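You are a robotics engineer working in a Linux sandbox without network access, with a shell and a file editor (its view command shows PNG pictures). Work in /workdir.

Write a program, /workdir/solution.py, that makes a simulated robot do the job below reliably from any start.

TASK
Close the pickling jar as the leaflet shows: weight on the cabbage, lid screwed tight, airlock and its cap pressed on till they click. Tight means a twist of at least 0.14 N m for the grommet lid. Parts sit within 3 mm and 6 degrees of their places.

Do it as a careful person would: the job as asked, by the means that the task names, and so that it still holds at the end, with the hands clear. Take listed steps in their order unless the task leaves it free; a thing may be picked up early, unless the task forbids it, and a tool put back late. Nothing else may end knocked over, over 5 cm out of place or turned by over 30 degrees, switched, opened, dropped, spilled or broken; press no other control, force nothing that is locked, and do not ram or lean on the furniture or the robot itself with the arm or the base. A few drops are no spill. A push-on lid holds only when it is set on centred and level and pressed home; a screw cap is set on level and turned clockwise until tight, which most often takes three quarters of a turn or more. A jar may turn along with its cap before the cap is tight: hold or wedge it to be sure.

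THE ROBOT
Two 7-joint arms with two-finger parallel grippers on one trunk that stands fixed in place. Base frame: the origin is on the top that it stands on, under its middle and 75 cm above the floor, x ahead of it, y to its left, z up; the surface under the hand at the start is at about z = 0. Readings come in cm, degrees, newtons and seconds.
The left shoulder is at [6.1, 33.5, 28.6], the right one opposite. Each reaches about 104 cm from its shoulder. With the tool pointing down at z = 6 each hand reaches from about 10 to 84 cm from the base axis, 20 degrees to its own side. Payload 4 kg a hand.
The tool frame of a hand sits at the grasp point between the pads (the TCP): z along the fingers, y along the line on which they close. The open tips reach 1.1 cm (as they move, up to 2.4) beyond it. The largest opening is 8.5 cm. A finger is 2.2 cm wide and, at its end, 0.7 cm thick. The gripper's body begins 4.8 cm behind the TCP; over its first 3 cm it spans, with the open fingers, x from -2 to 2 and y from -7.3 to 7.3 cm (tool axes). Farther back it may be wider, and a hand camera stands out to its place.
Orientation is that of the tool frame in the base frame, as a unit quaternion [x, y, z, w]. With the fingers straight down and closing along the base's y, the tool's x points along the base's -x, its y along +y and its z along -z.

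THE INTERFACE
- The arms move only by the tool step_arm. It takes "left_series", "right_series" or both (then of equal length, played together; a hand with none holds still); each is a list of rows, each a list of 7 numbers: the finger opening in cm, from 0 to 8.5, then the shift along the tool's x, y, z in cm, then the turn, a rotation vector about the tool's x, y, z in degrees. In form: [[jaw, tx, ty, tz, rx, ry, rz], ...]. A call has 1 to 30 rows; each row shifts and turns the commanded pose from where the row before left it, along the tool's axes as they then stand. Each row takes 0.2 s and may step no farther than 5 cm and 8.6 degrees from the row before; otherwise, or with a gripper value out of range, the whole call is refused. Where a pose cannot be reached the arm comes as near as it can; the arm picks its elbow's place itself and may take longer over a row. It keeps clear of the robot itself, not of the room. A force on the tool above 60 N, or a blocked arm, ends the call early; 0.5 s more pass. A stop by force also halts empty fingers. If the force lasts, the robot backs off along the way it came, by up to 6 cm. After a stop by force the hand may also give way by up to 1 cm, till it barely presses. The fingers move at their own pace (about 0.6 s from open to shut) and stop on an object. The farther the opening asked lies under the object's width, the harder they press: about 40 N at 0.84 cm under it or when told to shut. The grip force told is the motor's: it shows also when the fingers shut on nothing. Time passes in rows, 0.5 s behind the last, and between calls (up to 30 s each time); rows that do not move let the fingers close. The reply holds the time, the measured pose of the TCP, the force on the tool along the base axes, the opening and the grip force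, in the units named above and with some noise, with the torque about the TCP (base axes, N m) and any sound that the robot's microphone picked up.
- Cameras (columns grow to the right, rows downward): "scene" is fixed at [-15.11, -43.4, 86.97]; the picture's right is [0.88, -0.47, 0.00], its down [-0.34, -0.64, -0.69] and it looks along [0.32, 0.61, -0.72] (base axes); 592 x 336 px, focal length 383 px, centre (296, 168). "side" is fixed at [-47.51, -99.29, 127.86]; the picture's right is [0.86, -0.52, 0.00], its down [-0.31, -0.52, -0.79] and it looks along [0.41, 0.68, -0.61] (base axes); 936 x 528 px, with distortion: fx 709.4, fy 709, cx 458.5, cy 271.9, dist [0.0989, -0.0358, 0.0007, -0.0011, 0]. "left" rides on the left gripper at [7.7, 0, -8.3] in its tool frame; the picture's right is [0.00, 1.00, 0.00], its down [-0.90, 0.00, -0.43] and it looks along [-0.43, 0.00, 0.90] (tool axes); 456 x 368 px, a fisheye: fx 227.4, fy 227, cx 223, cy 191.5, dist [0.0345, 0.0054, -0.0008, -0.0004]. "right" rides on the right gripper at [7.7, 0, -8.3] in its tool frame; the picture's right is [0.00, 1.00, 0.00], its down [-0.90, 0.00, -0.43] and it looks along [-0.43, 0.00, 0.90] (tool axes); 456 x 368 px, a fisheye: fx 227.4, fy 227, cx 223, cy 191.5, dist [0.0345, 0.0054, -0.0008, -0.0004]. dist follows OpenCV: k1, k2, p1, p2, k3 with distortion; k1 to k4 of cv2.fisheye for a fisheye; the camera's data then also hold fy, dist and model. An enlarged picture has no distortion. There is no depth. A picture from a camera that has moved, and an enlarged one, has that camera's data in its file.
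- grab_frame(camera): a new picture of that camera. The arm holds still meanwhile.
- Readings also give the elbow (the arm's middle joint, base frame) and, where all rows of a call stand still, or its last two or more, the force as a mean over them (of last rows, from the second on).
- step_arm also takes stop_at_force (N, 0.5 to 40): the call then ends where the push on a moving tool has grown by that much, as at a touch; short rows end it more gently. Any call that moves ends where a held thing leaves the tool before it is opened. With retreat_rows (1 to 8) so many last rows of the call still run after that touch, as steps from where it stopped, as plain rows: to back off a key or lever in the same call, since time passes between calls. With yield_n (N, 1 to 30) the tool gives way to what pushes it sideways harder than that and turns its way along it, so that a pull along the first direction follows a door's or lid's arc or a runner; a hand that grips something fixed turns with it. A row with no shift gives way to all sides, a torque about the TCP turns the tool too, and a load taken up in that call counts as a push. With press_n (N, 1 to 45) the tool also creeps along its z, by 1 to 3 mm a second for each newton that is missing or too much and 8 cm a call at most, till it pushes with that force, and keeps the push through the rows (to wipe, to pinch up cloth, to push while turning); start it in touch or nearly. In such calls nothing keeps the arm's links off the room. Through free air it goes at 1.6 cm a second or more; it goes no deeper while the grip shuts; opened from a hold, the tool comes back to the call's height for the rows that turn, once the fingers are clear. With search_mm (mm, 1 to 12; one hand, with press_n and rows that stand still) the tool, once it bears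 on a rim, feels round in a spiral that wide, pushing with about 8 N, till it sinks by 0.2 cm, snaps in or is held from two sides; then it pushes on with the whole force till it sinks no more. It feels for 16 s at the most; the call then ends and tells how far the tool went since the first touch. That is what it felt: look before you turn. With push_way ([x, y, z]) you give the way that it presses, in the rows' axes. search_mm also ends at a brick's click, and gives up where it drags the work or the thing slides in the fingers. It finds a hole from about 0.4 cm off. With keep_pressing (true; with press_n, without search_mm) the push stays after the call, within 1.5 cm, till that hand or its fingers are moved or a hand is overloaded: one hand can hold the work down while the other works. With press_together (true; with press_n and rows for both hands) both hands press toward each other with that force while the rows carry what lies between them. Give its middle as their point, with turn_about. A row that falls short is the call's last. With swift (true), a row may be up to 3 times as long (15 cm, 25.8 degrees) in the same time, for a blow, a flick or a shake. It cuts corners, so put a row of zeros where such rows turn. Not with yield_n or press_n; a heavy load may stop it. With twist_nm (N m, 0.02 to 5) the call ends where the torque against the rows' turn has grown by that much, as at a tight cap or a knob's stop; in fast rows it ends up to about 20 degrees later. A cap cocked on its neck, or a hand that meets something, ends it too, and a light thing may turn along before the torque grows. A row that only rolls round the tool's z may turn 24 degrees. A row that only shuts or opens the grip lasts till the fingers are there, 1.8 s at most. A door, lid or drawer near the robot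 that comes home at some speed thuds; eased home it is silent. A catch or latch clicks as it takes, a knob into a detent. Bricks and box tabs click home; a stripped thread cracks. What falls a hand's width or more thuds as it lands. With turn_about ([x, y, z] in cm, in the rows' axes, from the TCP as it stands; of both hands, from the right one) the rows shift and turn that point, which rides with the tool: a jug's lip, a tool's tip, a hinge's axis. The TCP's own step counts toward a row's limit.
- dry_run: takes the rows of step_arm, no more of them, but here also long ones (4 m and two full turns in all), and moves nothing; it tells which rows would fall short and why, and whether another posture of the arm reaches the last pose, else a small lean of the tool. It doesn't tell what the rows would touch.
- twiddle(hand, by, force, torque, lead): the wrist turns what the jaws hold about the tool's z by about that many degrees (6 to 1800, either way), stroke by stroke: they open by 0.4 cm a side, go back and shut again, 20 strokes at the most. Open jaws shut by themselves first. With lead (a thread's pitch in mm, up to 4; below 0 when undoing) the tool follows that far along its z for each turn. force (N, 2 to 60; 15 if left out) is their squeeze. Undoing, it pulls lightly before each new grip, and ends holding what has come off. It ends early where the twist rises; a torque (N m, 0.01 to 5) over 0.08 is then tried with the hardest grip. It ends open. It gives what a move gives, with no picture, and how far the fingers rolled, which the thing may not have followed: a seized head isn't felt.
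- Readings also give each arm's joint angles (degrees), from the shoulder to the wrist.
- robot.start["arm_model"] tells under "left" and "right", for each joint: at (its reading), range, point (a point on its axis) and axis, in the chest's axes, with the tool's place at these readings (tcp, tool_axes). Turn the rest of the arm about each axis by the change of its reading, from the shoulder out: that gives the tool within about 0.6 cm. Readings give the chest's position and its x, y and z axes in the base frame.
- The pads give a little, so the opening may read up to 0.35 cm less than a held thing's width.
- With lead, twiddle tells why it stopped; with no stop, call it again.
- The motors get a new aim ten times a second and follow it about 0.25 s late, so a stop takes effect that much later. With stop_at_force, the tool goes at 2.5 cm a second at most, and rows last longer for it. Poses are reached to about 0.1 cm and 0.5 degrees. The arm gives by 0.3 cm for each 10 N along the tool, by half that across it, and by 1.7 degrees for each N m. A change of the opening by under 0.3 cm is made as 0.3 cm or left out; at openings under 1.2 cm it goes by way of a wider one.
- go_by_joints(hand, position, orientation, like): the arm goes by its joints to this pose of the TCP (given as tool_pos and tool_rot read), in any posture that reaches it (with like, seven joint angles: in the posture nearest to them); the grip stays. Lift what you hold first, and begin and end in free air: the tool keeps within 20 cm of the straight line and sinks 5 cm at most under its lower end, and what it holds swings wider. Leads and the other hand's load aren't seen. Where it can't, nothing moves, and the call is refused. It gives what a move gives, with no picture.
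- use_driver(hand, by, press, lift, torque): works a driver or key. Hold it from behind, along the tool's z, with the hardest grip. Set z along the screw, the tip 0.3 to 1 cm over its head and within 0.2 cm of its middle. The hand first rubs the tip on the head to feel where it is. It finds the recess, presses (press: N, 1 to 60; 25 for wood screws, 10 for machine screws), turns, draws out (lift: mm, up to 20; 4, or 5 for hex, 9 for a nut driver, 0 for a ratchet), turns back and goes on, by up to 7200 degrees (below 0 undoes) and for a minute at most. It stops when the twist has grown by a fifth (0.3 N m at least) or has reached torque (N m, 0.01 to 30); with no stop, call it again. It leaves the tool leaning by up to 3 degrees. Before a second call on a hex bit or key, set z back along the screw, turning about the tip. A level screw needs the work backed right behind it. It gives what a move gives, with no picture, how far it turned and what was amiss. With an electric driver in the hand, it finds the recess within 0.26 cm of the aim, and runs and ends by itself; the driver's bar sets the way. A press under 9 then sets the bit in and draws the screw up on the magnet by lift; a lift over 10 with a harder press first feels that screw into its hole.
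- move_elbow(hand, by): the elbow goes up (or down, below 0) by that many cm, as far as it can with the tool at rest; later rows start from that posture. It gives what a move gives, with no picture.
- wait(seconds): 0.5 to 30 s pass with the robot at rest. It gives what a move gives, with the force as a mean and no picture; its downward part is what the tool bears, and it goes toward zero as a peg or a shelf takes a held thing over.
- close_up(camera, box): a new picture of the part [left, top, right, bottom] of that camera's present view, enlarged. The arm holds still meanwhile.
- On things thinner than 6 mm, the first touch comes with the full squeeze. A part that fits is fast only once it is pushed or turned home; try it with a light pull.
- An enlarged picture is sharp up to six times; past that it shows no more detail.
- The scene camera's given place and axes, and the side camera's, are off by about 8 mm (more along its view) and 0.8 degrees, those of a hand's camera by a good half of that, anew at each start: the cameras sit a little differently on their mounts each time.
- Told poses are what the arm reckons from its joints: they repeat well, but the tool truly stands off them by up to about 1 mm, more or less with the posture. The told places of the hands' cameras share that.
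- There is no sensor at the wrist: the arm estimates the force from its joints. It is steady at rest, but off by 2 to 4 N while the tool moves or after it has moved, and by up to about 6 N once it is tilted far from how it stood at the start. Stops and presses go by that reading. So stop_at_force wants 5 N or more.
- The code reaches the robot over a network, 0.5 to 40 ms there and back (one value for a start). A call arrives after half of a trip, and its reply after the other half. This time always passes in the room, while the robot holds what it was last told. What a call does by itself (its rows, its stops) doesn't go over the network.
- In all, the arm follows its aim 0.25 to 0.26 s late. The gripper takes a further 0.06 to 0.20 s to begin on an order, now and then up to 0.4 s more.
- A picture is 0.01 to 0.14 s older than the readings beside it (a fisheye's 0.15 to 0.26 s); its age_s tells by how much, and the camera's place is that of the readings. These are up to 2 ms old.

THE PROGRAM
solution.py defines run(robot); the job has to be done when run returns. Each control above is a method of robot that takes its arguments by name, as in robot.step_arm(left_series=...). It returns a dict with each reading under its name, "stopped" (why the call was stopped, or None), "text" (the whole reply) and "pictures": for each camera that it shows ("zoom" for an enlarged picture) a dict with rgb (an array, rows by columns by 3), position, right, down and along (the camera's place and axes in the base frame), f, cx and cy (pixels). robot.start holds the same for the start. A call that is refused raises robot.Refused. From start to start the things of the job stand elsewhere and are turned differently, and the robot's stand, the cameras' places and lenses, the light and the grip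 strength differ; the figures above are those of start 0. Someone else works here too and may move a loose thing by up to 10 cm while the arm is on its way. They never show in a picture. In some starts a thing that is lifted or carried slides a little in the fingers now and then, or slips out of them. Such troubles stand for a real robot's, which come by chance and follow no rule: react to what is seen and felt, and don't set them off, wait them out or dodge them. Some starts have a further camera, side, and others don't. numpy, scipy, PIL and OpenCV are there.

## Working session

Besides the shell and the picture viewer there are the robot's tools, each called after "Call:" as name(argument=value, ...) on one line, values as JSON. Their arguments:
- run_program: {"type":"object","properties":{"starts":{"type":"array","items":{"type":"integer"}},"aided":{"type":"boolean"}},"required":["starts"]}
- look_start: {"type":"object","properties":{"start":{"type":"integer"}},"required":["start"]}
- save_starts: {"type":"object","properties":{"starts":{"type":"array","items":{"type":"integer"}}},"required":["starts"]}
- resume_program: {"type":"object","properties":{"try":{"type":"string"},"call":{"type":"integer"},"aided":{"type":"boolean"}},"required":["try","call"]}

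Start 0 reads:
clock: 0.0
left_tool_pos: [42.13, 40.47, 35.66]
left_tool_rot: [0.001, 1.0, 0.0, 0.001]
left_wrist_force: [0.0, 0.0, 0.0]
left_torque: [0.0, 0.0, 0.0]
left_gripper_width: 8.51
left_finger_force: 0.0
left_joint angles: [15.9, 7.8, 32.7, 89.9, -4.3, 83.4, -162.9]
left_elbow: [12.0, 31.89, 70.2]
right_tool_pos: [37.58, 1.09, 32.72]
right_tool_rot: [0.0, 1.0, 0.0, 0.0]
right_wrist_force: [0.0, 0.0, 0.0]
right_torque: [0.0, 0.0, 0.0]
right_gripper_width: 8.51
right_finger_force: 0.0
right_joint angles: [47.0, 21.4, 0.0, 76.1, 0.0, 82.5, 133.0]
right_elbow: [16.8, -22.21, 67.82]
chest position: [0.01, -0.02, 28.59]
chest axes: [[1.0, -0.0004, 0.0], [0.0004, 1.0, 0.0], [0.0, 0.0, 1.0]]
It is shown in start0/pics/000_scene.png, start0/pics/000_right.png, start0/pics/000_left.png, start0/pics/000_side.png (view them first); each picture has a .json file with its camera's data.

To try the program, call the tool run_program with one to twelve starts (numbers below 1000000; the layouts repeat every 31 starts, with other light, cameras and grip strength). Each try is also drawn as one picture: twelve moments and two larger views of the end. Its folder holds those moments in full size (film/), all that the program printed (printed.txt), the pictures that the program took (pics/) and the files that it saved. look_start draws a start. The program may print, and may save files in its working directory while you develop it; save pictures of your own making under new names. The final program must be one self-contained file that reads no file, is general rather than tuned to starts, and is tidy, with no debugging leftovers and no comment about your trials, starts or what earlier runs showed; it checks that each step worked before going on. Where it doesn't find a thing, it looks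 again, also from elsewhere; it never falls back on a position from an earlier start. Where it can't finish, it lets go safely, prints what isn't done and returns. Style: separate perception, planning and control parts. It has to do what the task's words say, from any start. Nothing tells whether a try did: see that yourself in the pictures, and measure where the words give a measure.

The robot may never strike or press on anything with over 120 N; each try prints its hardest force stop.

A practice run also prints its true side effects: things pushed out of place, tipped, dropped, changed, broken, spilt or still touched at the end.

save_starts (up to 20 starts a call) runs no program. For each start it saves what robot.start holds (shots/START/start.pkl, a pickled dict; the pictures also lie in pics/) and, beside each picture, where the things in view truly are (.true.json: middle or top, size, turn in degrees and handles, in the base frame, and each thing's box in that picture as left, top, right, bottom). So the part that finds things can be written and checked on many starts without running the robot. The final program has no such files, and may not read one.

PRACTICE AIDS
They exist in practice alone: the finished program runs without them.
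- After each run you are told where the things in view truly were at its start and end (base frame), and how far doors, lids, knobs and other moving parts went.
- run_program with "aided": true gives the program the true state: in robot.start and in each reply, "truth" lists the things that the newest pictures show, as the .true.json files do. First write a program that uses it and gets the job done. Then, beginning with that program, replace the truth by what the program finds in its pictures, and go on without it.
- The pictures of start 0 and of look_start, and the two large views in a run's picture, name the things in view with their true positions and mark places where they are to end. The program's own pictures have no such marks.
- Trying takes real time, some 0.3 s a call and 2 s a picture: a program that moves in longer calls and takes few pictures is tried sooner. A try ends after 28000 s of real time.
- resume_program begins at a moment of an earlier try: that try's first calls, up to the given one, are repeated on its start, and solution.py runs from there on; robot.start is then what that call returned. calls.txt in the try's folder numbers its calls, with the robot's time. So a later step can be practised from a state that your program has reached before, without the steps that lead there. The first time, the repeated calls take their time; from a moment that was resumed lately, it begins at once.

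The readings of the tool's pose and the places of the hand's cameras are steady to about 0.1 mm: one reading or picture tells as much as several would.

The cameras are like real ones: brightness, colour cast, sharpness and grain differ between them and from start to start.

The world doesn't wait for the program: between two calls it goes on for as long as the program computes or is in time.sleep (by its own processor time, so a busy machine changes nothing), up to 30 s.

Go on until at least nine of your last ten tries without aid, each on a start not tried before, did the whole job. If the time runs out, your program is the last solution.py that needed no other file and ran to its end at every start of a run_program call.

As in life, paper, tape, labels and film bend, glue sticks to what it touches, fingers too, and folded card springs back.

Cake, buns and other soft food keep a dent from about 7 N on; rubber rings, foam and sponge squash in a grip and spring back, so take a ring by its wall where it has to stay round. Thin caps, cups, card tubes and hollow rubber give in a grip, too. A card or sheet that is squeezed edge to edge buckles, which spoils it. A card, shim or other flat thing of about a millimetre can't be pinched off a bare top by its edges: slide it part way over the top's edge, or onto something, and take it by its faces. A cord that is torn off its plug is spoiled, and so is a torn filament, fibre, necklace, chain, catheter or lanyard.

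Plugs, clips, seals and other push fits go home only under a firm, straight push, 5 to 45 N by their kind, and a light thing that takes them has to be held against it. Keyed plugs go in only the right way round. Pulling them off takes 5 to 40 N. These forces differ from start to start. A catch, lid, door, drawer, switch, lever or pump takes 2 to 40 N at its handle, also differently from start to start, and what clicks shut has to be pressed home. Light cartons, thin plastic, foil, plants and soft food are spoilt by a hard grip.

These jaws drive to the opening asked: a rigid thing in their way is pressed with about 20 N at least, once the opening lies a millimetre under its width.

```bash
cd /workdir; ls -laR . | head -50; cat start0/pics/*.json; nproc; free -g; python3 -c "import cv2, scipy, numpy; print(cv2.__version__, scipy.__version__, numpy.__version__)"; pip list 2>/dev/null
```

```text
.:
total 16
drwxr-xr-x  4 agent agent 4096 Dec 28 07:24 .
drwxr-xr-x 22 root  root  4096 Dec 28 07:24 ..
drwxr-xr-x  2 agent agent 4096 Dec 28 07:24 pics
drwxr-xr-x  3 agent agent 4096 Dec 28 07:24 start0

./pics:
total 8
drwxr-xr-x 2 agent agent 4096 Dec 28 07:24 .
drwxr-xr-x 4 agent agent 4096 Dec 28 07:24 ..

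./start0:
total 12
drwxr-xr-x 3 agent agent 4096 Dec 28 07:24 .
drwxr-xr-x 4 agent agent 4096 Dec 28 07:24 ..
drwxr-xr-x 2 agent agent 4096 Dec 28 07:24 pics

./start0/pics:
total 1796
drwxr-xr-x 2 agent agent   4096 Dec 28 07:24 .
drwxr-xr-x 3 agent agent   4096 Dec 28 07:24 ..
-rw-r--r-- 1 agent agent    268 Jan  1  1970 000_left.json
-rw-r--r-- 1 agent agent 284074 Jan  1  1970 000_left.png
-rw-r--r-- 1 agent agent    267 Jan  1  1970 000_right.json
-rw-r--r-- 1 agent agent 282133 Jan  1  1970 000_right.png
-rw-r--r-- 1 agent agent    195 Jan  1  1970 000_scene.json
-rw-r--r-- 1 agent agent 361509 Jan  1  1970 000_scene.png
-rw-r--r-- 1 agent agent    277 Jan  1  1970 000_side.json
-rw-r--r-- 1 agent agent 876592 Jan  1  1970 000_side.png
{"position": [34.4, 40.48, 43.91], "right": [0.0024, 1.0, 0.0015], "down": [0.9022, -0.0028, 0.4315], "along": [0.4315, 0.0003, -0.9022], "f": 227.4, "cx": 223.0, "cy": 191.5, "fy": 227.0, "dist": [0.0345, 0.0054, -0.0008, -0.0004], "model": "fisheye", "age_s": 0.179}{"position": [29.95, 1.12, 41.01], "right": [0.0011, 1.0, 0.002], "down": [0.9027, -0.0018, 0.4301], "along": [0.4301, 0.0012, -0.9027], "f": 227.4, "cx": 223.0, "cy": 191.5, "fy": 227.0, "dist": [0.0345, 0.0054, -0.0008, -0.0004], "model": "fisheye", "age_s": 0.216}{"position": [-15.11, -43.4, 86.97], "right": [0.8849, -0.4657, 0.0], "down": [-0.3375, -0.6414, -0.689], "along": [0.3209, 0.6097, -0.7248], "f": 383.0, "cx": 296.0, "cy": 168.0, "age_s": 0.062}{"position": [-47.51, -99.29, 127.86], "right": [0.8569, -0.5154, 0.0], "down": [-0.3145, -0.5229, -0.7922], "along": [0.4084, 0.6789, -0.6102], "f": 709.4, "cx": 458.5, "cy": 271.9, "fy": 709.0, "dist": [0.0989, -0.0358, 0.0007, -0.0011, 0], "model": "radial", "age_s": 0.062}2
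               total        used        free      shared  buff/cache   available
Mem:               3           0           3           0           0           3
Swap:              0           0           0
4.12.0 1.16.1 2.3.5
```

View /workdir/start0/pics/000_scene.png

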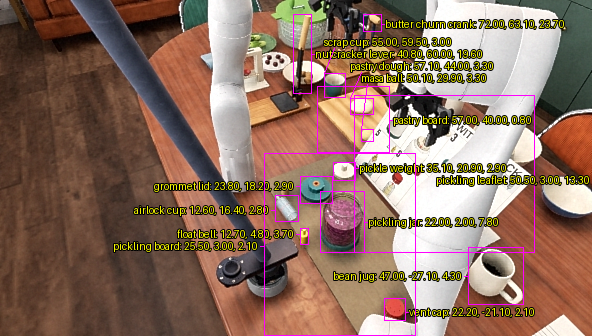

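View /workdir/start0/pics/000_right.png

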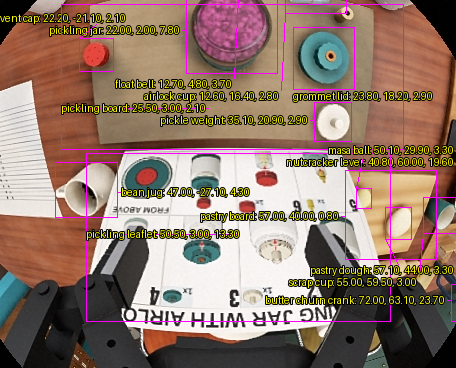

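View /workdir/start0/pics/000_left.png

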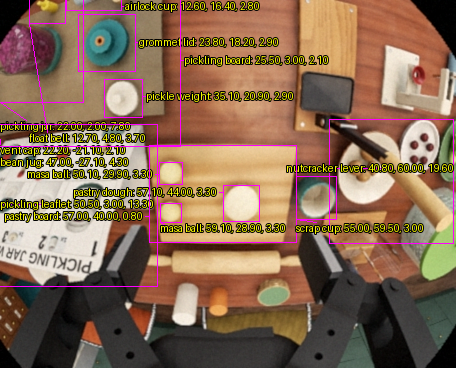

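View /workdir/start0/pics/000_side.png

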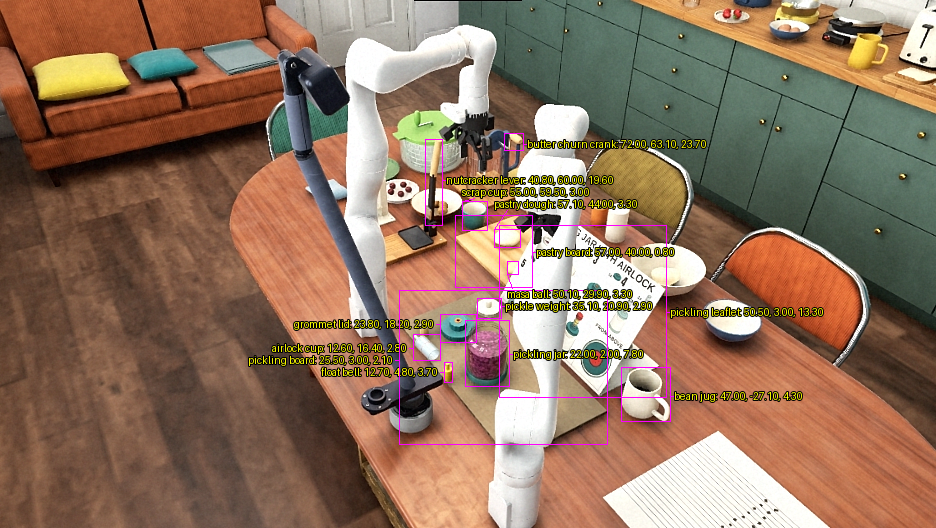

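Call:
save_starts(starts=[0,1,2,3,4,5,6,7,8,9,10,11,12,13,14,15,16,17,18,19])

```text
shots/0: start.pkl, pics/000_scene.true.json, pics/000_right.true.json, pics/000_left.true.json, pics/000_side.true.json
shots/1: start.pkl, pics/000_scene.true.json, pics/000_right.true.json, pics/000_left.true.json, pics/000_side.true.json
shots/2: start.pkl, pics/000_scene.true.json, pics/000_right.true.json, pics/000_left.true.json, pics/000_side.true.json
shots/3: start.pkl, pics/000_scene.true.json, pics/000_right.true.json, pics/000_left.true.json, pics/000_side.true.json
shots/4: start.pkl, pics/000_scene.true.json, pics/000_right.true.json, pics/000_left.true.json, pics/000_side.true.json
shots/5: start.pkl, pics/000_scene.true.json, pics/000_right.true.json, pics/000_left.true.json, pics/000_side.true.json
shots/6: start.pkl, pics/000_scene.true.json, pics/000_right.true.json, pics/000_left.true.json, pics/000_side.true.json
shots/7: start.pkl, pics/000_scene.true.json, pics/000_right.true.json, pics/000_left.true.json, pics/000_side.true.json
shots/8: start.pkl, pics/000_scene.true.json, pics/000_right.true.json, pics/000_left.true.json, pics/000_side.true.json
shots/9: start.pkl, pics/000_scene.true.json, pics/000_right.true.json, pics/000_left.true.json, pics/000_side.true.json
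shots/10: start.pkl, pics/000_scene.true.json, pics/000_right.true.json, pics/000_left.true.json, pics/000_side.true.json
shots/11: start.pkl, pics/000_scene.true.json, pics/000_right.true.json, pics/000_left.true.json, pics/000_side.true.json
shots/12: start.pkl, pics/000_scene.true.json, pics/000_right.true.json, pics/000_left.true.json, pics/000_side.true.json
shots/13: start.pkl, pics/000_scene.true.json, pics/000_right.true.json, pics/000_left.true.json, pics/000_side.true.json
shots/14: start.pkl, pics/000_scene.true.json, pics/000_right.true.json, pics/000_left.true.json, pics/000_side.true.json
shots/15: start.pkl, pics/000_scene.true.json, pics/000_right.true.json, pics/000_left.true.json, pics/000_side.true.json
shots/16: start.pkl, pics/000_scene.true.json, pics/000_right.true.json, pics/000_left.true.json, pics/000_side.true.json
shots/17: start.pkl, pics/000_scene.true.json, pics/000_right.true.json, pics/000_left.true.json, pics/000_side.true.json
shots/18: start.pkl, pics/000_scene.true.json, pics/000_right.true.json, pics/000_left.true.json, pics/000_side.true.json
shots/19: start.pkl, pics/000_scene.true.json, pics/000_right.true.json, pics/000_left.true.json, pics/000_side.true.json
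```

```bash
cd /workdir; ls shots/0 shots/0/pics; cat shots/0/pics/000_scene.true.json; echo; python3 -c "
import pickle
d=pickle.load(open('shots/0/start.pkl','rb'))
for k,v in d.items():
    if k=='pictures':
        for c,p in v.items(): print(c,{a:(b if a!='rgb' else b.shape) for a,b in p.items()})
    else: print(k,v)
"
```

```text
shots/0:
pics
start.pkl

shots/0/pics:
000_left.json
000_left.png
000_left.true.json
000_right.json
000_right.png
000_right.true.json
000_scene.json
000_scene.png
000_scene.true.json
000_side.json
000_side.png
000_side.true.json
{"time_s": 0.0, "things": [{"name": "pickling jar", "centre": [22.0, 2.0, 7.8], "size": [10.2, 10.2, 13.4], "yaw": -90.0, "tilt": 0, "foot_top_z": [1.1, 14.5], "box": [320, 191, 364, 252]}, {"name": "pickle weight", "centre": [35.1, 20.9, 2.9], "size": [6.6, 6.6, 3.6], "yaw": 92.0, "tilt": 0, "foot_top_z": [1.1, 4.7], "box": [333, 162, 355, 180]}, {"name": "float bell", "centre": [12.7, 4.8, 3.7], "size": [2.1, 2.1, 5.2], "yaw": -115.0, "tilt": 0, "foot_top_z": [1.1, 6.3], "box": [300, 228, 308, 244]}, {"name": "grommet lid", "centre": [23.8, 18.2, 2.9], "size": [8.9, 8.9, 3.6], "yaw": -10.0, "tilt": 0, "foot_top_z": [1.1, 4.7], "box": [300, 176, 332, 203]}, {"name": "airlock cup", "centre": [12.6, 16.4, 2.8], "size": [3.5, 3.5, 8.8], "yaw": -85.0, "tilt": 91, "foot_top_z": [1.0, 4.6], "box": [275, 195, 298, 221]}, {"name": "vent cap", "centre": [22.2, -21.1, 2.1], "size": [4.3, 4.3, 2.0], "yaw": 43.0, "tilt": 0, "foot_top_z": [1.1, 3.1], "box": [384, 298, 405, 320]}, {"name": "nutcracker lever", "centre": [40.8, 60.0, 19.6], "handles": [[42.3, 60.0, 28.8]], "moves": "turns", "axis": [0.0, -1.0, 0.0], "pivot": [39.3, 60.0, 5.7], "now": -95.0, "shut_open": [-95.0, 0.0], "box": [293, 14, 311, 93]}, {"name": "pickling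 leaflet", "centre": [50.5, 3.0, 13.3], "size": [42.0, 19.3, 26.5], "yaw": -90.0, "tilt": 0, "foot_top_z": [0.0, 26.5], "box": [354, 95, 534, 252]}, {"name": "pickling board", "centre": [25.5, 3.0, 2.1], "size": [52.0, 27.0, 4.1], "yaw": -90.0, "tilt": 0, "foot_top_z": [0.0, 4.1], "box": [264, 153, 415, 335]}, {"name": "masa ball", "centre": [50.1, 29.9, 3.3], "corners": [[50.5, 27.7, 3.3], [52.3, 30.5, 3.2], [49.7, 32.1, 3.2], [47.9, 29.7, 3.3]], "top_z": 5.1, "box": [361, 129, 373, 141]}, {"name": "pastry dough", "centre": [57.1, 44.0, 3.3], "corners": [[57.7, 40.3, 3.1], [61.2, 44.2, 3.2], [56.4, 47.5, 3.4], [52.9, 43.7, 3.2]], "top_z": 5.3, "box": [350, 98, 373, 114]}, {"name": "pastry board", "centre": [57.0, 40.0, 0.8], "size": [24.0, 30.0, 1.6], "yaw": 180.0, "tilt": 0, "foot_top_z": [0.0, 1.6], "box": [317, 86, 389, 152]}, {"name": "masa ball", "centre": [59.1, 28.9, 3.3], "corners": [[59.5, 26.6, 3.3], [61.3, 29.5, 3.2], [58.7, 31.1, 3.2], [56.9, 28.7, 3.3]], "top_z": 5.1}, {"name": "butter churn crank", "centre": [72.0, 63.1, 23.7], "handles": [[72.0, 62.0, 24.5]], "moves": "turns", "axis": [0.0, 1.0, 0.0], "pivot": [72.0, 68.0, 19.0], "now": -0.0, "shut_open": [0.0, 360.0], "box": [363, 14, 381, 31]}, {"name": "scrap cup", "centre": [55.0, 59.5, 3.0], "size": [8.0, 7.6, 6.0], "yaw": 180.0, "tilt": 0, "foot_top_z": [0.0, 6.0], "box": [324, 73, 345, 97]}, {"name": "bean jug", "centre": [47.0, -27.1, 4.3], "size": [12.6, 8.4, 8.5], "yaw": -90.0, "tilt": 0, "foot_top_z": [0.0, 8.5], "handles": [[47.0, -32.7, 5.1]], "box": [468, 247, 523, 304]}]}
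stopped None
text clock: 0.0
left_tool_pos: [42.13, 40.47, 35.66]
left_tool_rot: [0.001, 1.0, 0.0, 0.001]
left_wrist_force: [0.0, 0.0, 0.0]
left_torque: [0.0, 0.0, 0.0]
left_gripper_width: 8.51
left_finger_force: 0.0
left_joint angles: [15.9, 7.8, 32.7, 89.9, -4.3, 83.4, -162.9]
left_elbow: [12.0, 31.89, 70.2]
right_tool_pos: [37.58, 1.09, 32.72]
right_tool_rot: [0.0, 1.0, 0.0, 0.0]
right_wrist_force: [0.0, 0.0, 0.0]
right_torque: [0.0, 0.0, 0.0]
right_gripper_width: 8.51
right_finger_force: 0.0
right_joint angles: [47.0, 21.4, 0.0, 76.1, 0.0, 82.5, 133.0]
right_elbow: [16.8, -22.21, 67.82]
chest position: [0.01, -0.02, 28.59]
chest axes: [[1.0, -0.0004, 0.0], [0.0004, 1.0, 0.0], [0.0, 0.0, 1.0]]
clock 0.0
left_tool_pos [42.13, 40.47, 35.66]
left_tool_rot [0.001, 1.0, 0.0, 0.001]
left_wrist_force [0.0, 0.0, 0.0]
left_torque [0.0, 0.0, 0.0]
left_gripper_width 8.51
left_finger_force 0.0
left_joint angles [15.9, 7.8, 32.7, 89.9, -4.3, 83.4, -162.9]
left_elbow [12.0, 31.89, 70.2]
right_tool_pos [37.58, 1.09, 32.72]
right_tool_rot [0.0, 1.0, 0.0, 0.0]
right_wrist_force [0.0, 0.0, 0.0]
right_torque [0.0, 0.0, 0.0]
right_gripper_width 8.51
right_finger_force 0.0
right_joint angles [47.0, 21.4, 0.0, 76.1, 0.0, 82.5, 133.0]
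right_elbow [16.8, -22.21, 67.82]
chest position [0.01, -0.02, 28.59]
chest axes [[1.0, -0.0004, 0.0], [0.0004, 1.0, 0.0], [0.0, 0.0, 1.0]]
scene {'position': array([-15.11, -43.4 ,  86.97]), 'right': array([ 0.8849, -0.4657,  0.    ]), 'down': array([-0.3375, -0.6414, -0.689 ]), 'along': array([ 0.3209,  0.6097, -0.7248]), 'f': 383.0, 'cx': 296.0, 'cy': 168.0, 'age_s': 0.062, 'rgb': (336, 592, 3)}
right {'position': array([29.95,  1.12, 41.01]), 'right': array([0.0011, 1.    , 0.002 ]), 'down': array([ 0.9027, -0.0018,  0.4301]), 'along': array([ 0.4301,  0.0012, -0.9027]), 'f': 227.4, 'cx': 223.0, 'cy': 191.5, 'fy': 227.0, 'dist': array([ 0.0345,  0.0054, -0.0008, -0.0004]), 'model': 'fisheye', 'age_s': 0.216, 'rgb': (368, 456, 3)}
left {'position': array([34.4 , 40.48, 43.91]), 'right': array([0.0024, 1.    , 0.0015]), 'down': array([ 0.9022, -0.0028,  0.4315]), 'along': array([ 4.315e-01,  3.000e-04, -9.022e-01]), 'f': 227.4, 'cx': 223.0, 'cy': 191.5, 'fy': 227.0, 'dist': array([ 0.0345,  0.0054, -0.0008, -0.0004]), 'model': 'fisheye', 'age_s': 0.179, 'rgb': (368, 456, 3)}
side {'position': array([-47.51, -99.29, 127.86]), 'right': array([ 0.8569, -0.5154,  0.    ]), 'down': array([-0.3145, -0.5229, -0.7922]), 'along': array([ 0.4084,  0.6789, -0.6102]), 'f': 709.4, 'cx': 458.5, 'cy': 271.9, 'fy': 709.0, 'dist': array([ 0.0989, -0.0358,  0.0007, -0.0011,  0.    ]), 'model': 'radial', 'age_s': 0.062, 'rgb': (528, 936, 3)}
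arm_model {'left': {'at': [15.92, 7.84, 32.74, 89.9, -4.27, 83.43, -162.87], 'range': [[-175.0, 175.0], [-126.0, 126.0], [-175.0, 175.0], [2.0, 145.0], [-175.0, 175.0], [-117.0, 117.0], [-175.0, 175.0]], 'point': [[6.0, 33.0, -12.83], [6.15, 33.52, 0.0], [9.08, 33.34, 20.85], [12.02, 31.95, 41.64], [32.0, 37.41, 39.24], [42.07, 40.48, 38.04], [42.1, 40.47, 21.3]], 'axis': [[0.0, 0.0, -1.0], [0.2743, 0.9616, 0.0], [0.1311, -0.0374, 0.9907], [-0.2845, 0.9558, 0.0737], [0.9499, 0.2915, -0.1129], [-0.2934, 0.956, -0.0003], [0.0016, 0.0002, -1.0]], 'slides': [False, False, False, False, False, False, False], 'tcp': [42.12, 40.47, 7.09], 'tool_axes': [[-1.0, 0.0012, -0.0016], [0.0012, 1.0, 0.0002], [0.0016, 0.0002, -1.0]]}, 'right': {'at': [46.98, 21.35, -0.04, 76.14, 0.0, 82.49, 132.97], 'range': [[-175.0, 175.0], [-126.0, 126.0], [-175.0, 175.0], [2.0, 145.0], [-175.0, 175.0], [-117.0, 117.0], [-175.0, 175.0]], 'point': [[6.0, -33.0, -12.83], [6.39, -33.37, 0.0], [12.09, -28.2, 19.6], [16.85, -22.17, 39.19], [30.47, -6.61, 36.47], [37.62, 1.08, 35.09], [37.61, 1.1, 18.35]], 'axis': [[0.0, 0.0, 1.0], [-0.7311, 0.6823, 0.0], [-0.2484, -0.2662, -0.9314], [-0.7315, 0.6818, 0.0002], [-0.676, -0.7253, 0.1304], [-0.7315, 0.6818, 0.0002], [-0.0001, -0.0004, 1.0]], 'slides': [False, False, False, False, False, False, False], 'tcp': [37.61, 1.1, 4.14], 'tool_axes': [[-1.0, 0.0002, -0.0001], [0.0002, 1.0, 0.0004], [0.0001, 0.0004, -1.0]]}}
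```

```bash
cd /workdir; cat > truth.py <<'E'
import json,glob,pickle,sys
def truth(s):
    T={}
    for f in sorted(glob.glob(f'shots/{s}/pics/*.true.json')):
        for t in json.load(open(f))['things']:
            T.setdefault(t['name'],t)
    return T
if __name__=='__main__':
  for s in map(int,sys.argv[1:]):
    d=pickle.load(open(f'shots/{s}/start.pkl','rb'))
    print('==',s,list(d['pictures']),d['left_tool_pos'],d['right_tool_pos'],d['right_tool_rot'],d['chest position'])
    T=truth(s)
    for n,t in sorted(T.items()):
        if any(k in n for k in ['pickl','bell','lid','airlock','vent']):
            print('  %-18s'%n,t.get('centre'),t.get('size'),t.get('yaw'),t.get('tilt'),t.get('foot_top_z'))
    print('   other:',[(n,t['centre']) for n,t in T.items() if not any(k in n for k in ['pickl','bell','lid','airlock','vent'])])
E
python3 truth.py $(seq 0 19)
```

```text
== 0 ['scene', 'right', 'left', 'side'] [42.13, 40.47, 35.66] [37.58, 1.09, 32.72] [0.0, 1.0, 0.0, 0.0] [0.01, -0.02, 28.59]
  airlock cup        [12.6, 16.4, 2.8] [3.5, 3.5, 8.8] -85.0 91 [1.0, 4.6]
  float bell         [12.7, 4.8, 3.7] [2.1, 2.1, 5.2] -115.0 0 [1.1, 6.3]
  grommet lid        [23.8, 18.2, 2.9] [8.9, 8.9, 3.6] -10.0 0 [1.1, 4.7]
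  pickle weight      [35.1, 20.9, 2.9] [6.6, 6.6, 3.6] 92.0 0 [1.1, 4.7]
  pickling board     [25.5, 3.0, 2.1] [52.0, 27.0, 4.1] -90.0 0 [0.0, 4.1]
  pickling jar       [22.0, 2.0, 7.8] [10.2, 10.2, 13.4] -90.0 0 [1.1, 14.5]
  pickling leaflet   [50.5, 3.0, 13.3] [42.0, 19.3, 26.5] -90.0 0 [0.0, 26.5]
  vent cap           [22.2, -21.1, 2.1] [4.3, 4.3, 2.0] 43.0 0 [1.1, 3.1]
   other: [('nutcracker lever', [40.8, 60.0, 19.6]), ('masa ball', [50.1, 29.9, 3.3]), ('pastry dough', [57.1, 44.0, 3.3]), ('pastry board', [57.0, 40.0, 0.8]), ('butter churn crank', [72.0, 63.1, 23.7]), ('scrap cup', [55.0, 59.5, 3.0]), ('bean jug', [47.0, -27.1, 4.3])]
== 1 ['scene', 'right', 'left', 'side'] [36.99, -7.21, 36.86] [41.24, -47.22, 30.63] [0.0, 1.0, 0.001, 0.001] [-0.01, 0.01, 28.59]
  airlock cup        [19.2, -18.3, 2.8] [3.5, 3.5, 8.8] -179.0 91 [1.0, 4.7]
  float bell         [22.6, -51.1, 3.7] [2.1, 2.1, 5.2] 92.0 0 [1.1, 6.3]
  grommet lid        [29.8, -19.1, 2.9] [8.9, 8.9, 3.6] -131.0 0 [1.1, 4.7]
  pickle weight      [30.1, -45.1, 2.9] [6.6, 6.6, 3.6] -103.0 0 [1.1, 4.7]
  pickling board     [30.1, -31.0, 2.1] [52.0, 27.0, 4.1] -89.0 0 [0.0, 4.1]
  pickling jar       [26.7, -32.1, 7.8] [10.2, 10.2, 13.4] -89.0 0 [1.1, 14.5]
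  pickling leaflet   [55.7, -32.5, 13.3] [42.0, 19.3, 26.5] -89.0 0 [0.0, 26.5]
  vent cap           [29.0, -54.1, 2.1] [4.3, 4.3, 2.0] -34.0 0 [1.1, 3.1]
   other: [('bean jug', [52.0, -62.1, 4.3]), ('nutcracker lever', [45.8, 25.0, 19.6]), ('masa ball', [55.1, -5.1, 3.3]), ('pastry dough', [62.0, 9.0, 3.3])]
== 2 ['scene', 'right', 'left', 'side'] [47.55, 26.33, 30.19] [44.63, -11.14, 32.88] [0.001, 1.0, 0.0, 0.0] [-0.0, -0.0, 28.56]
  airlock cup        [21.5, 12.7, 2.8] [3.5, 3.5, 8.8] -103.0 91 [1.0, 4.6]
  float bell         [12.7, 3.4, 3.7] [2.1, 2.1, 5.2] 96.0 0 [1.1, 6.3]
  grommet lid        [33.2, 18.2, 2.9] [8.9, 8.9, 3.6] -130.0 0 [1.1, 4.7]
  pickle weight      [28.4, -17.9, 2.9] [6.6, 6.6, 3.6] -162.0 0 [1.1, 4.7]
  pickling board     [25.5, -2.0, 2.1] [52.0, 27.0, 4.1] -90.0 0 [0.0, 4.1]
  pickling jar       [22.0, -3.0, 7.8] [10.2, 10.2, 13.4] -90.0 0 [1.1, 14.5]
  pickling leaflet   [50.5, -2.0, 13.3] [42.0, 19.3, 26.5] -90.0 0 [0.0, 26.5]
  vent cap           [12.3, -11.1, 2.1] [4.3, 4.3, 2.0] -81.0 0 [1.1, 3.1]
   other: [('masa ball', [50.1, 24.9, 3.3]), ('pastry dough', [57.1, 39.0, 3.3]), ('nutcracker lever', [40.8, 55.0, 19.6]), ('pastry board', [57.0, 35.0, 0.8]), ('bean jug', [47.0, -32.1, 4.3]), ('rolling pin', [74.0, 36.0, 2.8]), ('scrap cup', [55.0, 54.5, 3.0])]
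== 3 ['scene', 'right', 'left', 'side'] [32.65, 18.65, 40.15] [35.31, -12.94, 39.94] [0.001, 1.0, 0.0, 0.001] [-0.0, -0.01, 28.57]
  airlock cup        [12.3, 19.8, 2.8] [3.5, 3.5, 8.8] -75.0 90 [1.0, 4.6]
  float bell         [21.3, -13.5, 3.7] [2.1, 2.1, 5.2] -121.0 0 [1.1, 6.3]
  grommet lid        [27.8, 15.5, 2.9] [8.9, 8.9, 3.6] 119.0 0 [1.1, 4.7]
  pickle weight      [29.0, -17.9, 2.9] [6.6, 6.6, 3.6] 27.0 0 [1.1, 4.7]
  pickling board     [25.5, 3.0, 2.1] [52.0, 27.0, 4.1] -90.0 0 [0.0, 4.1]
  pickling jar       [22.0, 2.0, 7.8] [10.2, 10.2, 13.4] -90.0 0 [1.1, 14.5]
  pickling leaflet   [50.6, 2.0, 13.3] [42.0, 19.3, 26.5] -90.0 0 [0.0, 26.5]
  vent cap           [13.1, -17.1, 2.1] [4.3, 4.3, 2.0] 50.0 0 [1.1, 3.1]
   other: [('bean jug', [47.0, -27.1, 4.3]), ('masa ball', [50.1, 29.9, 3.3])]
== 4 ['scene', 'right', 'left', 'side'] [45.51, -6.91, 37.51] [16.83, -66.25, 31.96] [0.0, 1.0, 0.0, 0.0] [-0.03, -0.01, 28.57]
  airlock cup        [20.1, -15.7, 2.8] [3.5, 3.5, 8.8] 86.0 91 [1.0, 4.6]
  float bell         [29.1, -59.3, 3.7] [2.1, 2.1, 5.2] -58.0 0 [1.1, 6.3]
  grommet lid        [28.8, -21.3, 2.9] [8.9, 8.9, 3.6] 103.0 0 [1.1, 4.7]
  pickle weight      [28.4, -50.0, 2.9] [6.6, 6.6, 3.6] 71.0 0 [1.1, 4.7]
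  pickling board     [25.5, -37.0, 2.1] [52.0, 27.0, 4.1] -90.0 0 [0.0, 4.1]
  pickling jar       [22.0, -38.0, 7.8] [10.2, 10.2, 13.4] -90.0 0 [1.1, 14.5]
  pickling leaflet   [52.0, -37.3, 13.3] [42.0, 19.3, 26.5] -91.0 0 [0.0, 26.5]
  vent cap           [13.1, -46.8, 2.1] [4.3, 4.3, 2.0] -11.0 0 [1.1, 3.1]
   other: [('nutcracker lever', [40.8, 20.0, 19.6]), ('masa ball', [50.1, -10.1, 3.3]), ('pastry dough', [57.0, 4.0, 3.3]), ('pastry board', [57.0, 0.0, 0.8]), ('bean jug', [47.0, -67.1, 4.3]), ('butter churn crank', [72.0, 23.1, 23.7]), ('scrap cup', [55.0, 19.5, 3.0])]
== 5 ['scene', 'right', 'left', 'side'] [45.91, -2.83, 38.68] [42.06, -51.65, 32.62] [0.001, 1.0, 0.0, 0.0] [0.01, -0.02, 28.59]
  airlock cup        [21.5, -18.0, 2.8] [3.5, 3.5, 8.8] -93.0 91 [1.0, 4.6]
  float bell         [18.8, -53.6, 3.7] [2.1, 2.1, 5.2] 14.0 0 [1.1, 6.3]
  grommet lid        [36.4, -19.5, 2.9] [8.9, 8.9, 3.6] -116.0 0 [1.1, 4.7]
  pickle weight      [32.3, -45.8, 2.9] [6.6, 6.6, 3.6] 69.0 0 [1.1, 4.7]
  pickling board     [30.2, -31.3, 2.1] [52.0, 27.0, 4.1] -90.0 0 [0.0, 4.1]
  pickling jar       [26.7, -32.3, 7.8] [10.2, 10.2, 13.4] -90.0 0 [1.1, 14.5]
  pickling leaflet   [59.6, -32.6, 13.3] [42.0, 19.3, 26.5] -88.0 0 [0.0, 26.5]
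  vent cap           [26.7, -54.3, 2.1] [4.3, 4.3, 2.0] 54.0 0 [1.1, 3.1]
   other: [('bean jug', [52.0, -62.1, 4.3]), ('nutcracker lever', [45.8, 25.0, 19.6]), ('masa ball', [55.1, -5.1, 3.3]), ('pastry dough', [62.0, 9.0, 3.3]), ('pastry board', [62.0, 5.0, 0.8])]
== 6 ['scene', 'right', 'left', 'side'] [54.25, -3.26, 32.94] [44.05, -61.0, 30.3] [0.0, 1.0, 0.0, 0.0] [-0.0, 0.03, 28.58]
  airlock cup        [20.2, -19.8, 2.8] [3.5, 3.5, 8.8] -180.0 91 [1.0, 4.6]
  float bell         [18.0, -35.0, 3.7] [2.1, 2.1, 5.2] 1.0 0 [1.1, 6.3]
  grommet lid        [29.8, -17.9, 2.9] [8.9, 8.9, 3.6] 160.0 0 [1.1, 4.7]
  pickle weight      [39.9, -32.7, 2.9] [6.6, 6.6, 3.6] 142.0 0 [1.1, 4.7]
  pickling jar       [26.9, -32.7, 7.8] [10.2, 10.2, 13.4] -90.0 0 [1.1, 14.5]
  pickling leaflet   [55.5, -32.0, 13.3] [42.0, 19.3, 26.5] -90.0 0 [0.0, 26.5]
  vent cap           [26.3, -48.3, 2.1] [4.3, 4.3, 2.0] -80.0 0 [1.1, 3.1]
   other: [('bean jug', [52.0, -62.1, 4.3]), ('masa ball', [55.1, -5.1, 3.3]), ('nutcracker lever', [45.8, 25.0, 19.6]), ('pastry dough', [62.0, 9.0, 3.3]), ('pastry board', [62.0, 5.0, 0.8]), ('butter churn crank', [77.0, 28.1, 23.7]), ('rolling pin', [79.0, 6.0, 2.8]), ('scrap cup', [60.0, 24.5, 3.0])]
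== 7 ['scene', 'right', 'left', 'side'] [38.58, 42.75, 33.17] [37.39, 3.83, 27.2] [0.0, 1.0, 0.0, -0.001] [0.01, -0.0, 28.58]
  airlock cup        [15.5, 13.4, 2.8] [3.5, 3.5, 8.8] -107.0 91 [1.0, 4.6]
  float bell         [18.5, 18.6, 3.7] [2.1, 2.1, 5.2] -23.0 0 [1.1, 6.3]
  grommet lid        [29.2, 16.3, 2.9] [8.9, 8.9, 3.6] 83.0 0 [1.1, 4.7]
  pickle weight      [32.8, -16.9, 2.9] [6.6, 6.6, 3.6] 147.0 0 [1.1, 4.7]
  pickling board     [25.5, 3.0, 2.1] [52.0, 27.0, 4.1] -90.0 0 [0.0, 4.1]
  pickling jar       [22.0, 2.0, 7.8] [10.2, 10.2, 13.4] -90.0 0 [1.1, 14.5]
  pickling leaflet   [54.1, 2.8, 13.3] [42.0, 19.3, 26.5] -89.0 0 [0.0, 26.5]
  vent cap           [20.9, -16.8, 2.1] [4.3, 4.3, 2.0] 90.0 0 [1.1, 3.1]
   other: [('nutcracker lever', [40.8, 60.0, 19.6]), ('masa ball', [50.1, 29.9, 3.3]), ('pastry dough', [57.1, 44.0, 3.3]), ('pastry board', [57.0, 40.0, 0.8]), ('nutcracker', [28.5, 60.0, 3.4]), ('scrap cup', [55.0, 59.5, 3.0]), ('bean jug', [47.0, -27.1, 4.3])]
== 8 ['scene', 'right', 'left', 'side'] [35.9, 28.75, 38.29] [37.62, 0.35, 27.24] [0.0, 1.0, 0.0, 0.0] [0.0, -0.02, 28.6]
  airlock cup        [20.9, 22.0, 2.8] [3.5, 3.5, 8.8] -157.0 91 [1.0, 4.6]
  float bell         [18.3, 10.9, 3.7] [2.1, 2.1, 5.2] -101.0 0 [1.1, 6.3]
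  grommet lid        [33.4, 17.4, 2.9] [8.9, 8.9, 3.6] 32.0 0 [1.1, 4.7]
  pickle weight      [27.9, -23.9, 2.9] [6.6, 6.6, 3.6] -32.0 0 [1.1, 4.7]
  pickling board     [25.5, -2.0, 2.1] [52.0, 27.0, 4.1] -90.0 0 [0.0, 4.1]
  pickling jar       [22.0, -3.0, 7.8] [10.2, 10.2, 13.4] -90.0 0 [1.1, 14.5]
  pickling leaflet   [50.5, -2.0, 13.3] [42.0, 19.3, 26.5] -90.0 0 [0.0, 26.5]
  vent cap           [10.9, -23.5, 1.7] [4.3, 4.3, 2.0] 68.0 22 [-0.3, 3.7]
   other: [('nutcracker lever', [40.8, 55.0, 19.6]), ('masa ball', [50.1, 24.9, 3.3]), ('bean jug', [47.0, -32.1, 4.3]), ('pastry dough', [57.1, 39.0, 3.3]), ('pastry board', [57.0, 35.0, 0.8])]
== 9 ['scene', 'right', 'left', 'side'] [54.25, -3.46, 30.86] [45.59, -53.46, 29.22] [0.0, 1.0, 0.001, 0.0] [-0.0, -0.01, 28.57]
  airlock cup        [13.5, -7.8, 1.7] [3.5, 3.5, 8.8] 84.0 90 [-0.5, 4.0]
  float bell         [13.7, -28.9, 3.7] [2.1, 2.1, 5.2] -49.0 0 [1.1, 6.3]
  grommet lid        [22.9, -15.9, 2.9] [8.9, 8.9, 3.6] 46.0 0 [1.1, 4.7]
  pickle weight      [31.8, -56.1, 2.9] [6.6, 6.6, 3.6] -95.0 0 [1.1, 4.7]
  pickling jar       [22.0, -38.0, 7.8] [10.2, 10.2, 13.4] -90.0 0 [1.1, 14.5]
  pickling leaflet   [52.6, -38.1, 13.3] [42.0, 19.3, 26.5] -90.0 0 [0.0, 26.5]
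  vent cap           [11.2, -48.0, 1.8] [4.3, 4.3, 2.0] 15.0 25 [-0.2, 3.8]
   other: [('bean jug', [47.0, -67.1, 4.3]), ('masa ball', [50.1, -10.1, 3.3]), ('pastry dough', [57.0, 4.0, 3.3]), ('nutcracker lever', [40.8, 20.0, 19.6]), ('pastry board', [57.0, 0.0, 0.8]), ('butter churn crank', [72.0, 23.1, 23.7]), ('rolling pin', [74.0, 1.0, 2.8]), ('scrap cup', [55.0, 19.5, 3.0])]
== 10 ['scene', 'right', 'left', 'side'] [45.81, -3.97, 40.26] [40.93, -52.23, 32.69] [0.001, 1.0, 0.0, -0.001] [0.02, -0.0, 28.6]
  airlock cup        [25.9, 2.6, 2.8] [3.5, 3.5, 8.8] 84.0 90 [1.0, 4.5]
  float bell         [18.5, -42.8, 3.7] [2.1, 2.1, 5.2] -113.0 0 [1.1, 6.3]
  grommet lid        [39.3, -16.2, 2.9] [8.9, 8.9, 3.6] -84.0 0 [1.1, 4.7]
  pickle weight      [39.0, -30.1, 2.9] [6.6, 6.6, 3.6] 143.0 0 [1.1, 4.7]
  pickling jar       [26.9, -23.4, 7.8] [10.2, 10.2, 13.4] -91.0 0 [1.1, 14.5]
  pickling leaflet   [55.5, -22.0, 13.3] [42.0, 19.3, 26.5] -90.0 0 [0.0, 26.5]
  vent cap           [24.6, -33.4, 2.1] [4.3, 4.3, 2.0] 115.0 0 [1.1, 3.1]
   other: [('bean jug', [52.0, -52.1, 4.3]), ('masa ball', [55.1, 4.9, 3.3]), ('nutcracker lever', [45.8, 35.0, 19.6])]
== 11 ['scene', 'right', 'left', 'side'] [54.3, -2.55, 29.4] [38.52, -54.05, 30.85] [0.0, 1.0, 0.0, 0.0] [-0.02, -0.0, 28.6]
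  airlock cup        [15.4, -5.2, 1.7] [3.5, 3.5, 8.8] -143.0 91 [-0.1, 3.5]
  float bell         [13.9, -30.3, 1.0] [2.1, 2.1, 5.2] -91.0 89 [-0.5, 2.5]
  grommet lid        [29.8, -20.6, 2.9] [8.9, 8.9, 3.6] 123.0 0 [1.1, 4.7]
  pickle weight      [30.6, -49.4, 2.9] [6.6, 6.6, 3.6] -53.0 0 [1.1, 4.7]
  pickling board     [30.5, -32.0, 2.1] [52.0, 27.0, 4.1] -90.0 0 [0.0, 4.1]
  pickling jar       [27.0, -33.0, 7.8] [10.2, 10.2, 13.4] -90.0 0 [1.1, 14.5]
  pickling leaflet   [55.5, -32.0, 13.3] [42.0, 19.3, 26.5] -90.0 0 [0.0, 26.5]
  vent cap           [16.0, -50.8, 1.8] [4.3, 4.3, 2.0] 54.0 23 [-0.3, 3.9]
   other: [('masa ball', [55.1, -5.1, 3.3]), ('pastry dough', [62.0, 9.0, 3.3]), ('nutcracker lever', [45.8, 25.0, 19.6]), ('pastry board', [62.0, 5.0, 0.8]), ('bean jug', [52.0, -62.1, 4.3]), ('rolling pin', [79.0, 6.0, 2.8]), ('scrap cup', [60.0, 24.5, 3.0])]
== 12 ['scene', 'right', 'left', 'side'] [40.54, 21.72, 32.63] [43.09, -16.1, 30.51] [0.001, 1.0, 0.0, 0.0] [0.01, 0.0, 28.56]
  airlock cup        [12.3, 22.9, 2.8] [3.5, 3.5, 8.8] 32.0 90 [1.0, 4.5]
  float bell         [12.6, -8.0, 3.7] [2.1, 2.1, 5.2] 142.0 0 [1.1, 6.3]
  grommet lid        [25.4, 14.9, 2.9] [8.9, 8.9, 3.6] -144.0 0 [1.1, 4.7]
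  pickle weight      [34.4, -21.7, 2.9] [6.6, 6.6, 3.6] 88.0 0 [1.1, 4.7]
  pickling board     [25.5, -2.0, 2.1] [52.0, 27.0, 4.1] -90.0 0 [0.0, 4.1]
  pickling jar       [22.0, -3.0, 7.8] [10.2, 10.2, 13.4] -90.0 0 [1.1, 14.5]
  pickling leaflet   [53.2, -2.5, 13.3] [42.0, 19.3, 26.5] -87.0 0 [0.0, 26.5]
  vent cap           [23.0, -26.5, 2.1] [4.3, 4.3, 2.0] -70.0 0 [1.1, 3.1]
   other: [('masa ball', [50.1, 24.9, 3.3]), ('bean jug', [47.0, -32.1, 4.3]), ('nutcracker lever', [40.8, 55.0, 19.6]), ('pastry dough', [57.0, 39.0, 3.3]), ('pastry board', [57.0, 35.0, 0.8])]
== 13 ['scene', 'right', 'left', 'side'] [32.2, 19.54, 38.28] [36.79, -7.79, 38.49] [0.001, 1.0, 0.0, 0.001] [0.02, 0.0, 28.58]
  airlock cup        [19.9, 20.8, 2.8] [3.5, 3.5, 8.8] -21.0 91 [1.0, 4.6]
  float bell         [8.7, -4.2, 1.0] [2.1, 2.1, 5.2] 90.0 90 [-0.2, 2.3]
  grommet lid        [28.7, 14.4, 2.9] [8.9, 8.9, 3.6] 89.0 0 [1.1, 4.7]
  pickle weight      [31.2, -19.7, 2.9] [6.6, 6.6, 3.6] -164.0 0 [1.1, 4.7]
  pickling board     [25.5, -2.0, 2.1] [52.0, 27.0, 4.1] -90.0 0 [0.0, 4.1]
  pickling jar       [22.0, -3.0, 7.8] [10.2, 10.2, 13.4] -90.0 0 [1.1, 14.5]
  pickling leaflet   [50.5, -2.0, 13.3] [42.0, 19.3, 26.5] -90.0 0 [0.0, 26.5]
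  vent cap           [12.5, 5.2, 2.1] [4.3, 4.3, 2.0] 12.0 0 [1.1, 3.1]
   other: [('masa ball', [50.1, 24.9, 3.3]), ('nutcracker lever', [40.8, 55.0, 19.6]), ('bean jug', [47.0, -32.1, 4.3])]
== 14 ['scene', 'right', 'left', 'side'] [45.82, 29.27, 37.77] [45.27, -8.01, 33.28] [0.001, 1.0, 0.0, 0.0] [-0.0, 0.0, 28.59]
  airlock cup        [12.7, 2.8, 2.8] [3.5, 3.5, 8.8] 80.0 91 [1.0, 4.6]
  float bell         [9.3, 10.3, 1.0] [2.1, 2.1, 5.2] 84.0 89 [-0.5, 2.5]
  grommet lid        [34.8, 12.5, 2.9] [8.9, 8.9, 3.6] 94.0 0 [1.1, 4.7]
  pickle weight      [32.0, -18.2, 2.9] [6.6, 6.6, 3.6] -88.0 0 [1.1, 4.7]
  pickling board     [25.5, 3.0, 2.1] [52.0, 27.0, 4.1] -90.0 0 [0.0, 4.1]
  pickling jar       [22.0, 2.0, 7.8] [10.2, 10.2, 13.4] -90.0 0 [1.1, 14.5]
  pickling leaflet   [50.5, 3.0, 13.3] [42.0, 19.3, 26.5] -90.0 0 [0.0, 26.5]
  vent cap           [12.4, -7.5, 2.1] [4.3, 4.3, 2.0] 166.0 0 [1.1, 3.1]
   other: [('masa ball', [50.1, 29.9, 3.3]), ('bean jug', [47.0, -27.1, 4.3]), ('nutcracker lever', [40.8, 60.0, 19.6]), ('pastry dough', [57.1, 44.0, 3.3]), ('pastry board', [57.0, 40.0, 0.8])]
== 15 ['scene', 'right', 'left', 'side'] [41.2, 52.13, 29.59] [37.3, 4.75, 27.12] [-0.001, 1.0, -0.001, -0.001] [-0.01, -0.02, 28.58]
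  airlock cup        [19.4, 18.2, 2.8] [3.5, 3.5, 8.8] 24.0 91 [1.0, 4.6]
  float bell         [13.6, 24.5, 1.0] [2.1, 2.1, 5.2] -90.0 90 [-0.2, 2.3]
  grommet lid        [38.5, 20.5, 2.9] [8.9, 8.9, 3.6] -174.0 0 [1.1, 4.7]
  pickle weight      [40.3, 7.1, 2.9] [6.6, 6.6, 3.6] 90.0 0 [1.1, 4.7]
  pickling board     [30.5, 8.0, 2.1] [52.0, 27.0, 4.1] -90.0 0 [0.0, 4.1]
  pickling jar       [27.0, 7.0, 7.8] [10.2, 10.2, 13.4] -90.0 0 [1.1, 14.5]
  pickling leaflet   [58.1, 7.2, 13.3] [42.0, 19.3, 26.5] -93.0 0 [0.0, 26.5]
  vent cap           [20.5, -9.5, 2.1] [4.3, 4.3, 2.0] -90.0 0 [1.1, 3.1]
   other: [('nutcracker lever', [45.8, 65.0, 19.6]), ('nutcracker', [33.5, 65.0, 3.4]), ('pastry dough', [62.1, 49.0, 3.3]), ('masa ball', [55.1, 34.9, 3.3]), ('cherry stoner plunger', [32.0, 84.0, 18.7]), ('scrap cup', [60.0, 64.5, 3.0]), ('pastry board', [62.0, 45.0, 0.8]), ('walnut', [53.8, 73.9, 1.9])]
== 16 ['scene', 'right', 'left', 'side'] [45.95, 2.35, 37.47] [40.86, -35.84, 30.98] [0.001, 1.0, 0.001, 0.0] [0.0, -0.01, 28.57]
  airlock cup        [27.5, 25.7, 1.8] [3.5, 3.5, 8.8] -81.0 90 [-0.7, 4.2]
  float bell         [8.6, -23.3, 1.0] [2.1, 2.1, 5.2] -90.0 89 [-0.5, 2.5]
  grommet lid        [24.9, 6.3, 2.9] [8.9, 8.9, 3.6] -168.0 0 [1.1, 4.7]
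  pickle weight      [32.1, -25.3, 2.9] [6.6, 6.6, 3.6] 144.0 0 [1.1, 4.7]
  pickling board     [25.6, -10.6, 2.1] [52.0, 27.0, 4.1] -90.0 0 [0.0, 4.1]
  pickling jar       [22.1, -11.7, 7.8] [10.2, 10.2, 13.4] -90.0 0 [1.1, 14.5]
  pickling leaflet   [53.5, -12.6, 13.3] [42.0, 19.3, 26.5] -90.0 0 [0.0, 26.5]
  vent cap           [18.6, -30.9, 2.1] [4.3, 4.3, 2.0] -21.0 0 [1.1, 3.1]
   other: [('bean jug', [47.0, -42.1, 4.3]), ('masa ball', [50.1, 14.9, 3.3]), ('pastry board', [57.0, 25.0, 0.8]), ('pastry dough', [57.1, 29.0, 3.3])]
== 17 ['scene', 'right', 'left', 'side'] [53.86, -7.0, 30.53] [43.61, -55.15, 32.93] [0.001, 1.0, 0.0, -0.001] [0.01, 0.01, 28.58]
  airlock cup        [19.1, -11.1, 2.8] [3.5, 3.5, 8.8] 88.0 90 [1.0, 4.5]
  float bell         [16.2, -25.7, 3.7] [2.1, 2.1, 5.2] -18.0 0 [1.1, 6.3]
  grommet lid        [27.0, -21.0, 2.9] [8.9, 8.9, 3.6] -18.0 0 [1.1, 4.7]
  pickle weight      [32.9, -55.3, 2.9] [6.6, 6.6, 3.6] 179.0 0 [1.1, 4.7]
  pickling jar       [22.0, -38.0, 7.8] [10.2, 10.2, 13.4] -90.0 0 [1.1, 14.5]
  pickling leaflet   [53.3, -37.7, 13.3] [42.0, 19.3, 26.5] -87.0 0 [0.0, 26.5]
  vent cap           [11.0, -56.5, 1.8] [4.3, 4.3, 2.0] 108.0 24 [-0.2, 3.8]
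   other: [('masa ball', [50.1, -10.1, 3.3]), ('pastry dough', [57.0, 4.0, 3.3]), ('pastry board', [57.0, 0.0, 0.8]), ('bean jug', [47.0, -67.1, 4.3]), ('nutcracker lever', [40.8, 20.0, 19.6]), ('rolling pin', [74.0, 1.0, 2.8]), ('butter churn crank', [72.0, 23.1, 23.7]), ('scrap cup', [55.0, 19.5, 3.0])]
== 18 ['scene', 'right', 'left', 'side'] [40.93, 35.8, 39.24] [37.47, -3.38, 31.13] [0.0, 1.0, 0.0, 0.0] [0.0, -0.01, 28.59]
  airlock cup        [20.5, 18.4, 2.8] [3.5, 3.5, 8.8] -174.0 91 [1.0, 4.6]
  float bell         [17.9, 10.4, 3.7] [2.1, 2.1, 5.2] 80.0 0 [1.1, 6.3]
  grommet lid        [29.2, 23.8, 2.9] [8.9, 8.9, 3.6] 81.0 0 [1.1, 4.7]
  pickle weight      [34.8, 10.2, 2.9] [6.6, 6.6, 3.6] -39.0 0 [1.1, 4.7]
  pickling board     [25.5, 3.0, 2.1] [52.0, 27.0, 4.1] -90.0 0 [0.0, 4.1]
  pickling jar       [22.0, 2.0, 7.8] [10.2, 10.2, 13.4] -90.0 0 [1.1, 14.5]
  pickling leaflet   [50.5, 3.0, 13.3] [42.0, 19.3, 26.5] -90.0 0 [0.0, 26.5]
  vent cap           [22.5, -21.4, 2.1] [4.3, 4.3, 2.0] 30.0 0 [1.1, 3.1]
   other: [('nutcracker lever', [40.8, 60.0, 19.6]), ('bean jug', [47.0, -27.1, 4.3]), ('masa ball', [50.1, 29.9, 3.3]), ('pastry dough', [57.1, 44.0, 3.3]), ('pastry board', [57.0, 40.0, 0.8]), ('butter churn crank', [72.0, 63.1, 23.7])]
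== 19 ['scene', 'right', 'left', 'side'] [53.66, -8.65, 27.25] [50.34, -55.02, 29.28] [0.001, 1.0, 0.0, 0.0] [-0.01, -0.02, 28.58]
  airlock cup        [24.8, -13.4, 2.8] [3.5, 3.5, 8.8] 176.0 91 [1.0, 4.6]
  float bell         [20.3, -58.5, 3.7] [2.1, 2.1, 5.2] -97.0 0 [1.1, 6.3]
  grommet lid        [28.1, -22.1, 2.9] [8.9, 8.9, 3.6] 95.0 0 [1.1, 4.7]
  pickle weight      [33.5, -48.1, 2.9] [6.6, 6.6, 3.6] -107.0 0 [1.1, 4.7]
  pickling jar       [22.0, -38.0, 7.8] [10.2, 10.2, 13.4] -90.0 0 [1.1, 14.5]
  pickling leaflet   [50.5, -37.0, 13.3] [42.0, 19.3, 26.5] -90.0 0 [0.0, 26.5]
  vent cap           [21.4, -51.1, 2.1] [4.3, 4.3, 2.0] 61.0 0 [1.1, 3.1]
   other: [('masa ball', [50.1, -10.1, 3.3]), ('pastry dough', [57.0, 4.0, 3.3]), ('pastry board', [57.0, 0.0, 0.8]), ('bean jug', [47.0, -67.1, 4.3]), ('nutcracker lever', [40.8, 20.0, 19.6]), ('rolling pin', [74.0, 1.0, 2.8]), ('butter churn crank', [72.0, 23.1, 23.7]), ('scrap cup', [55.0, 19.5, 3.0])]
```

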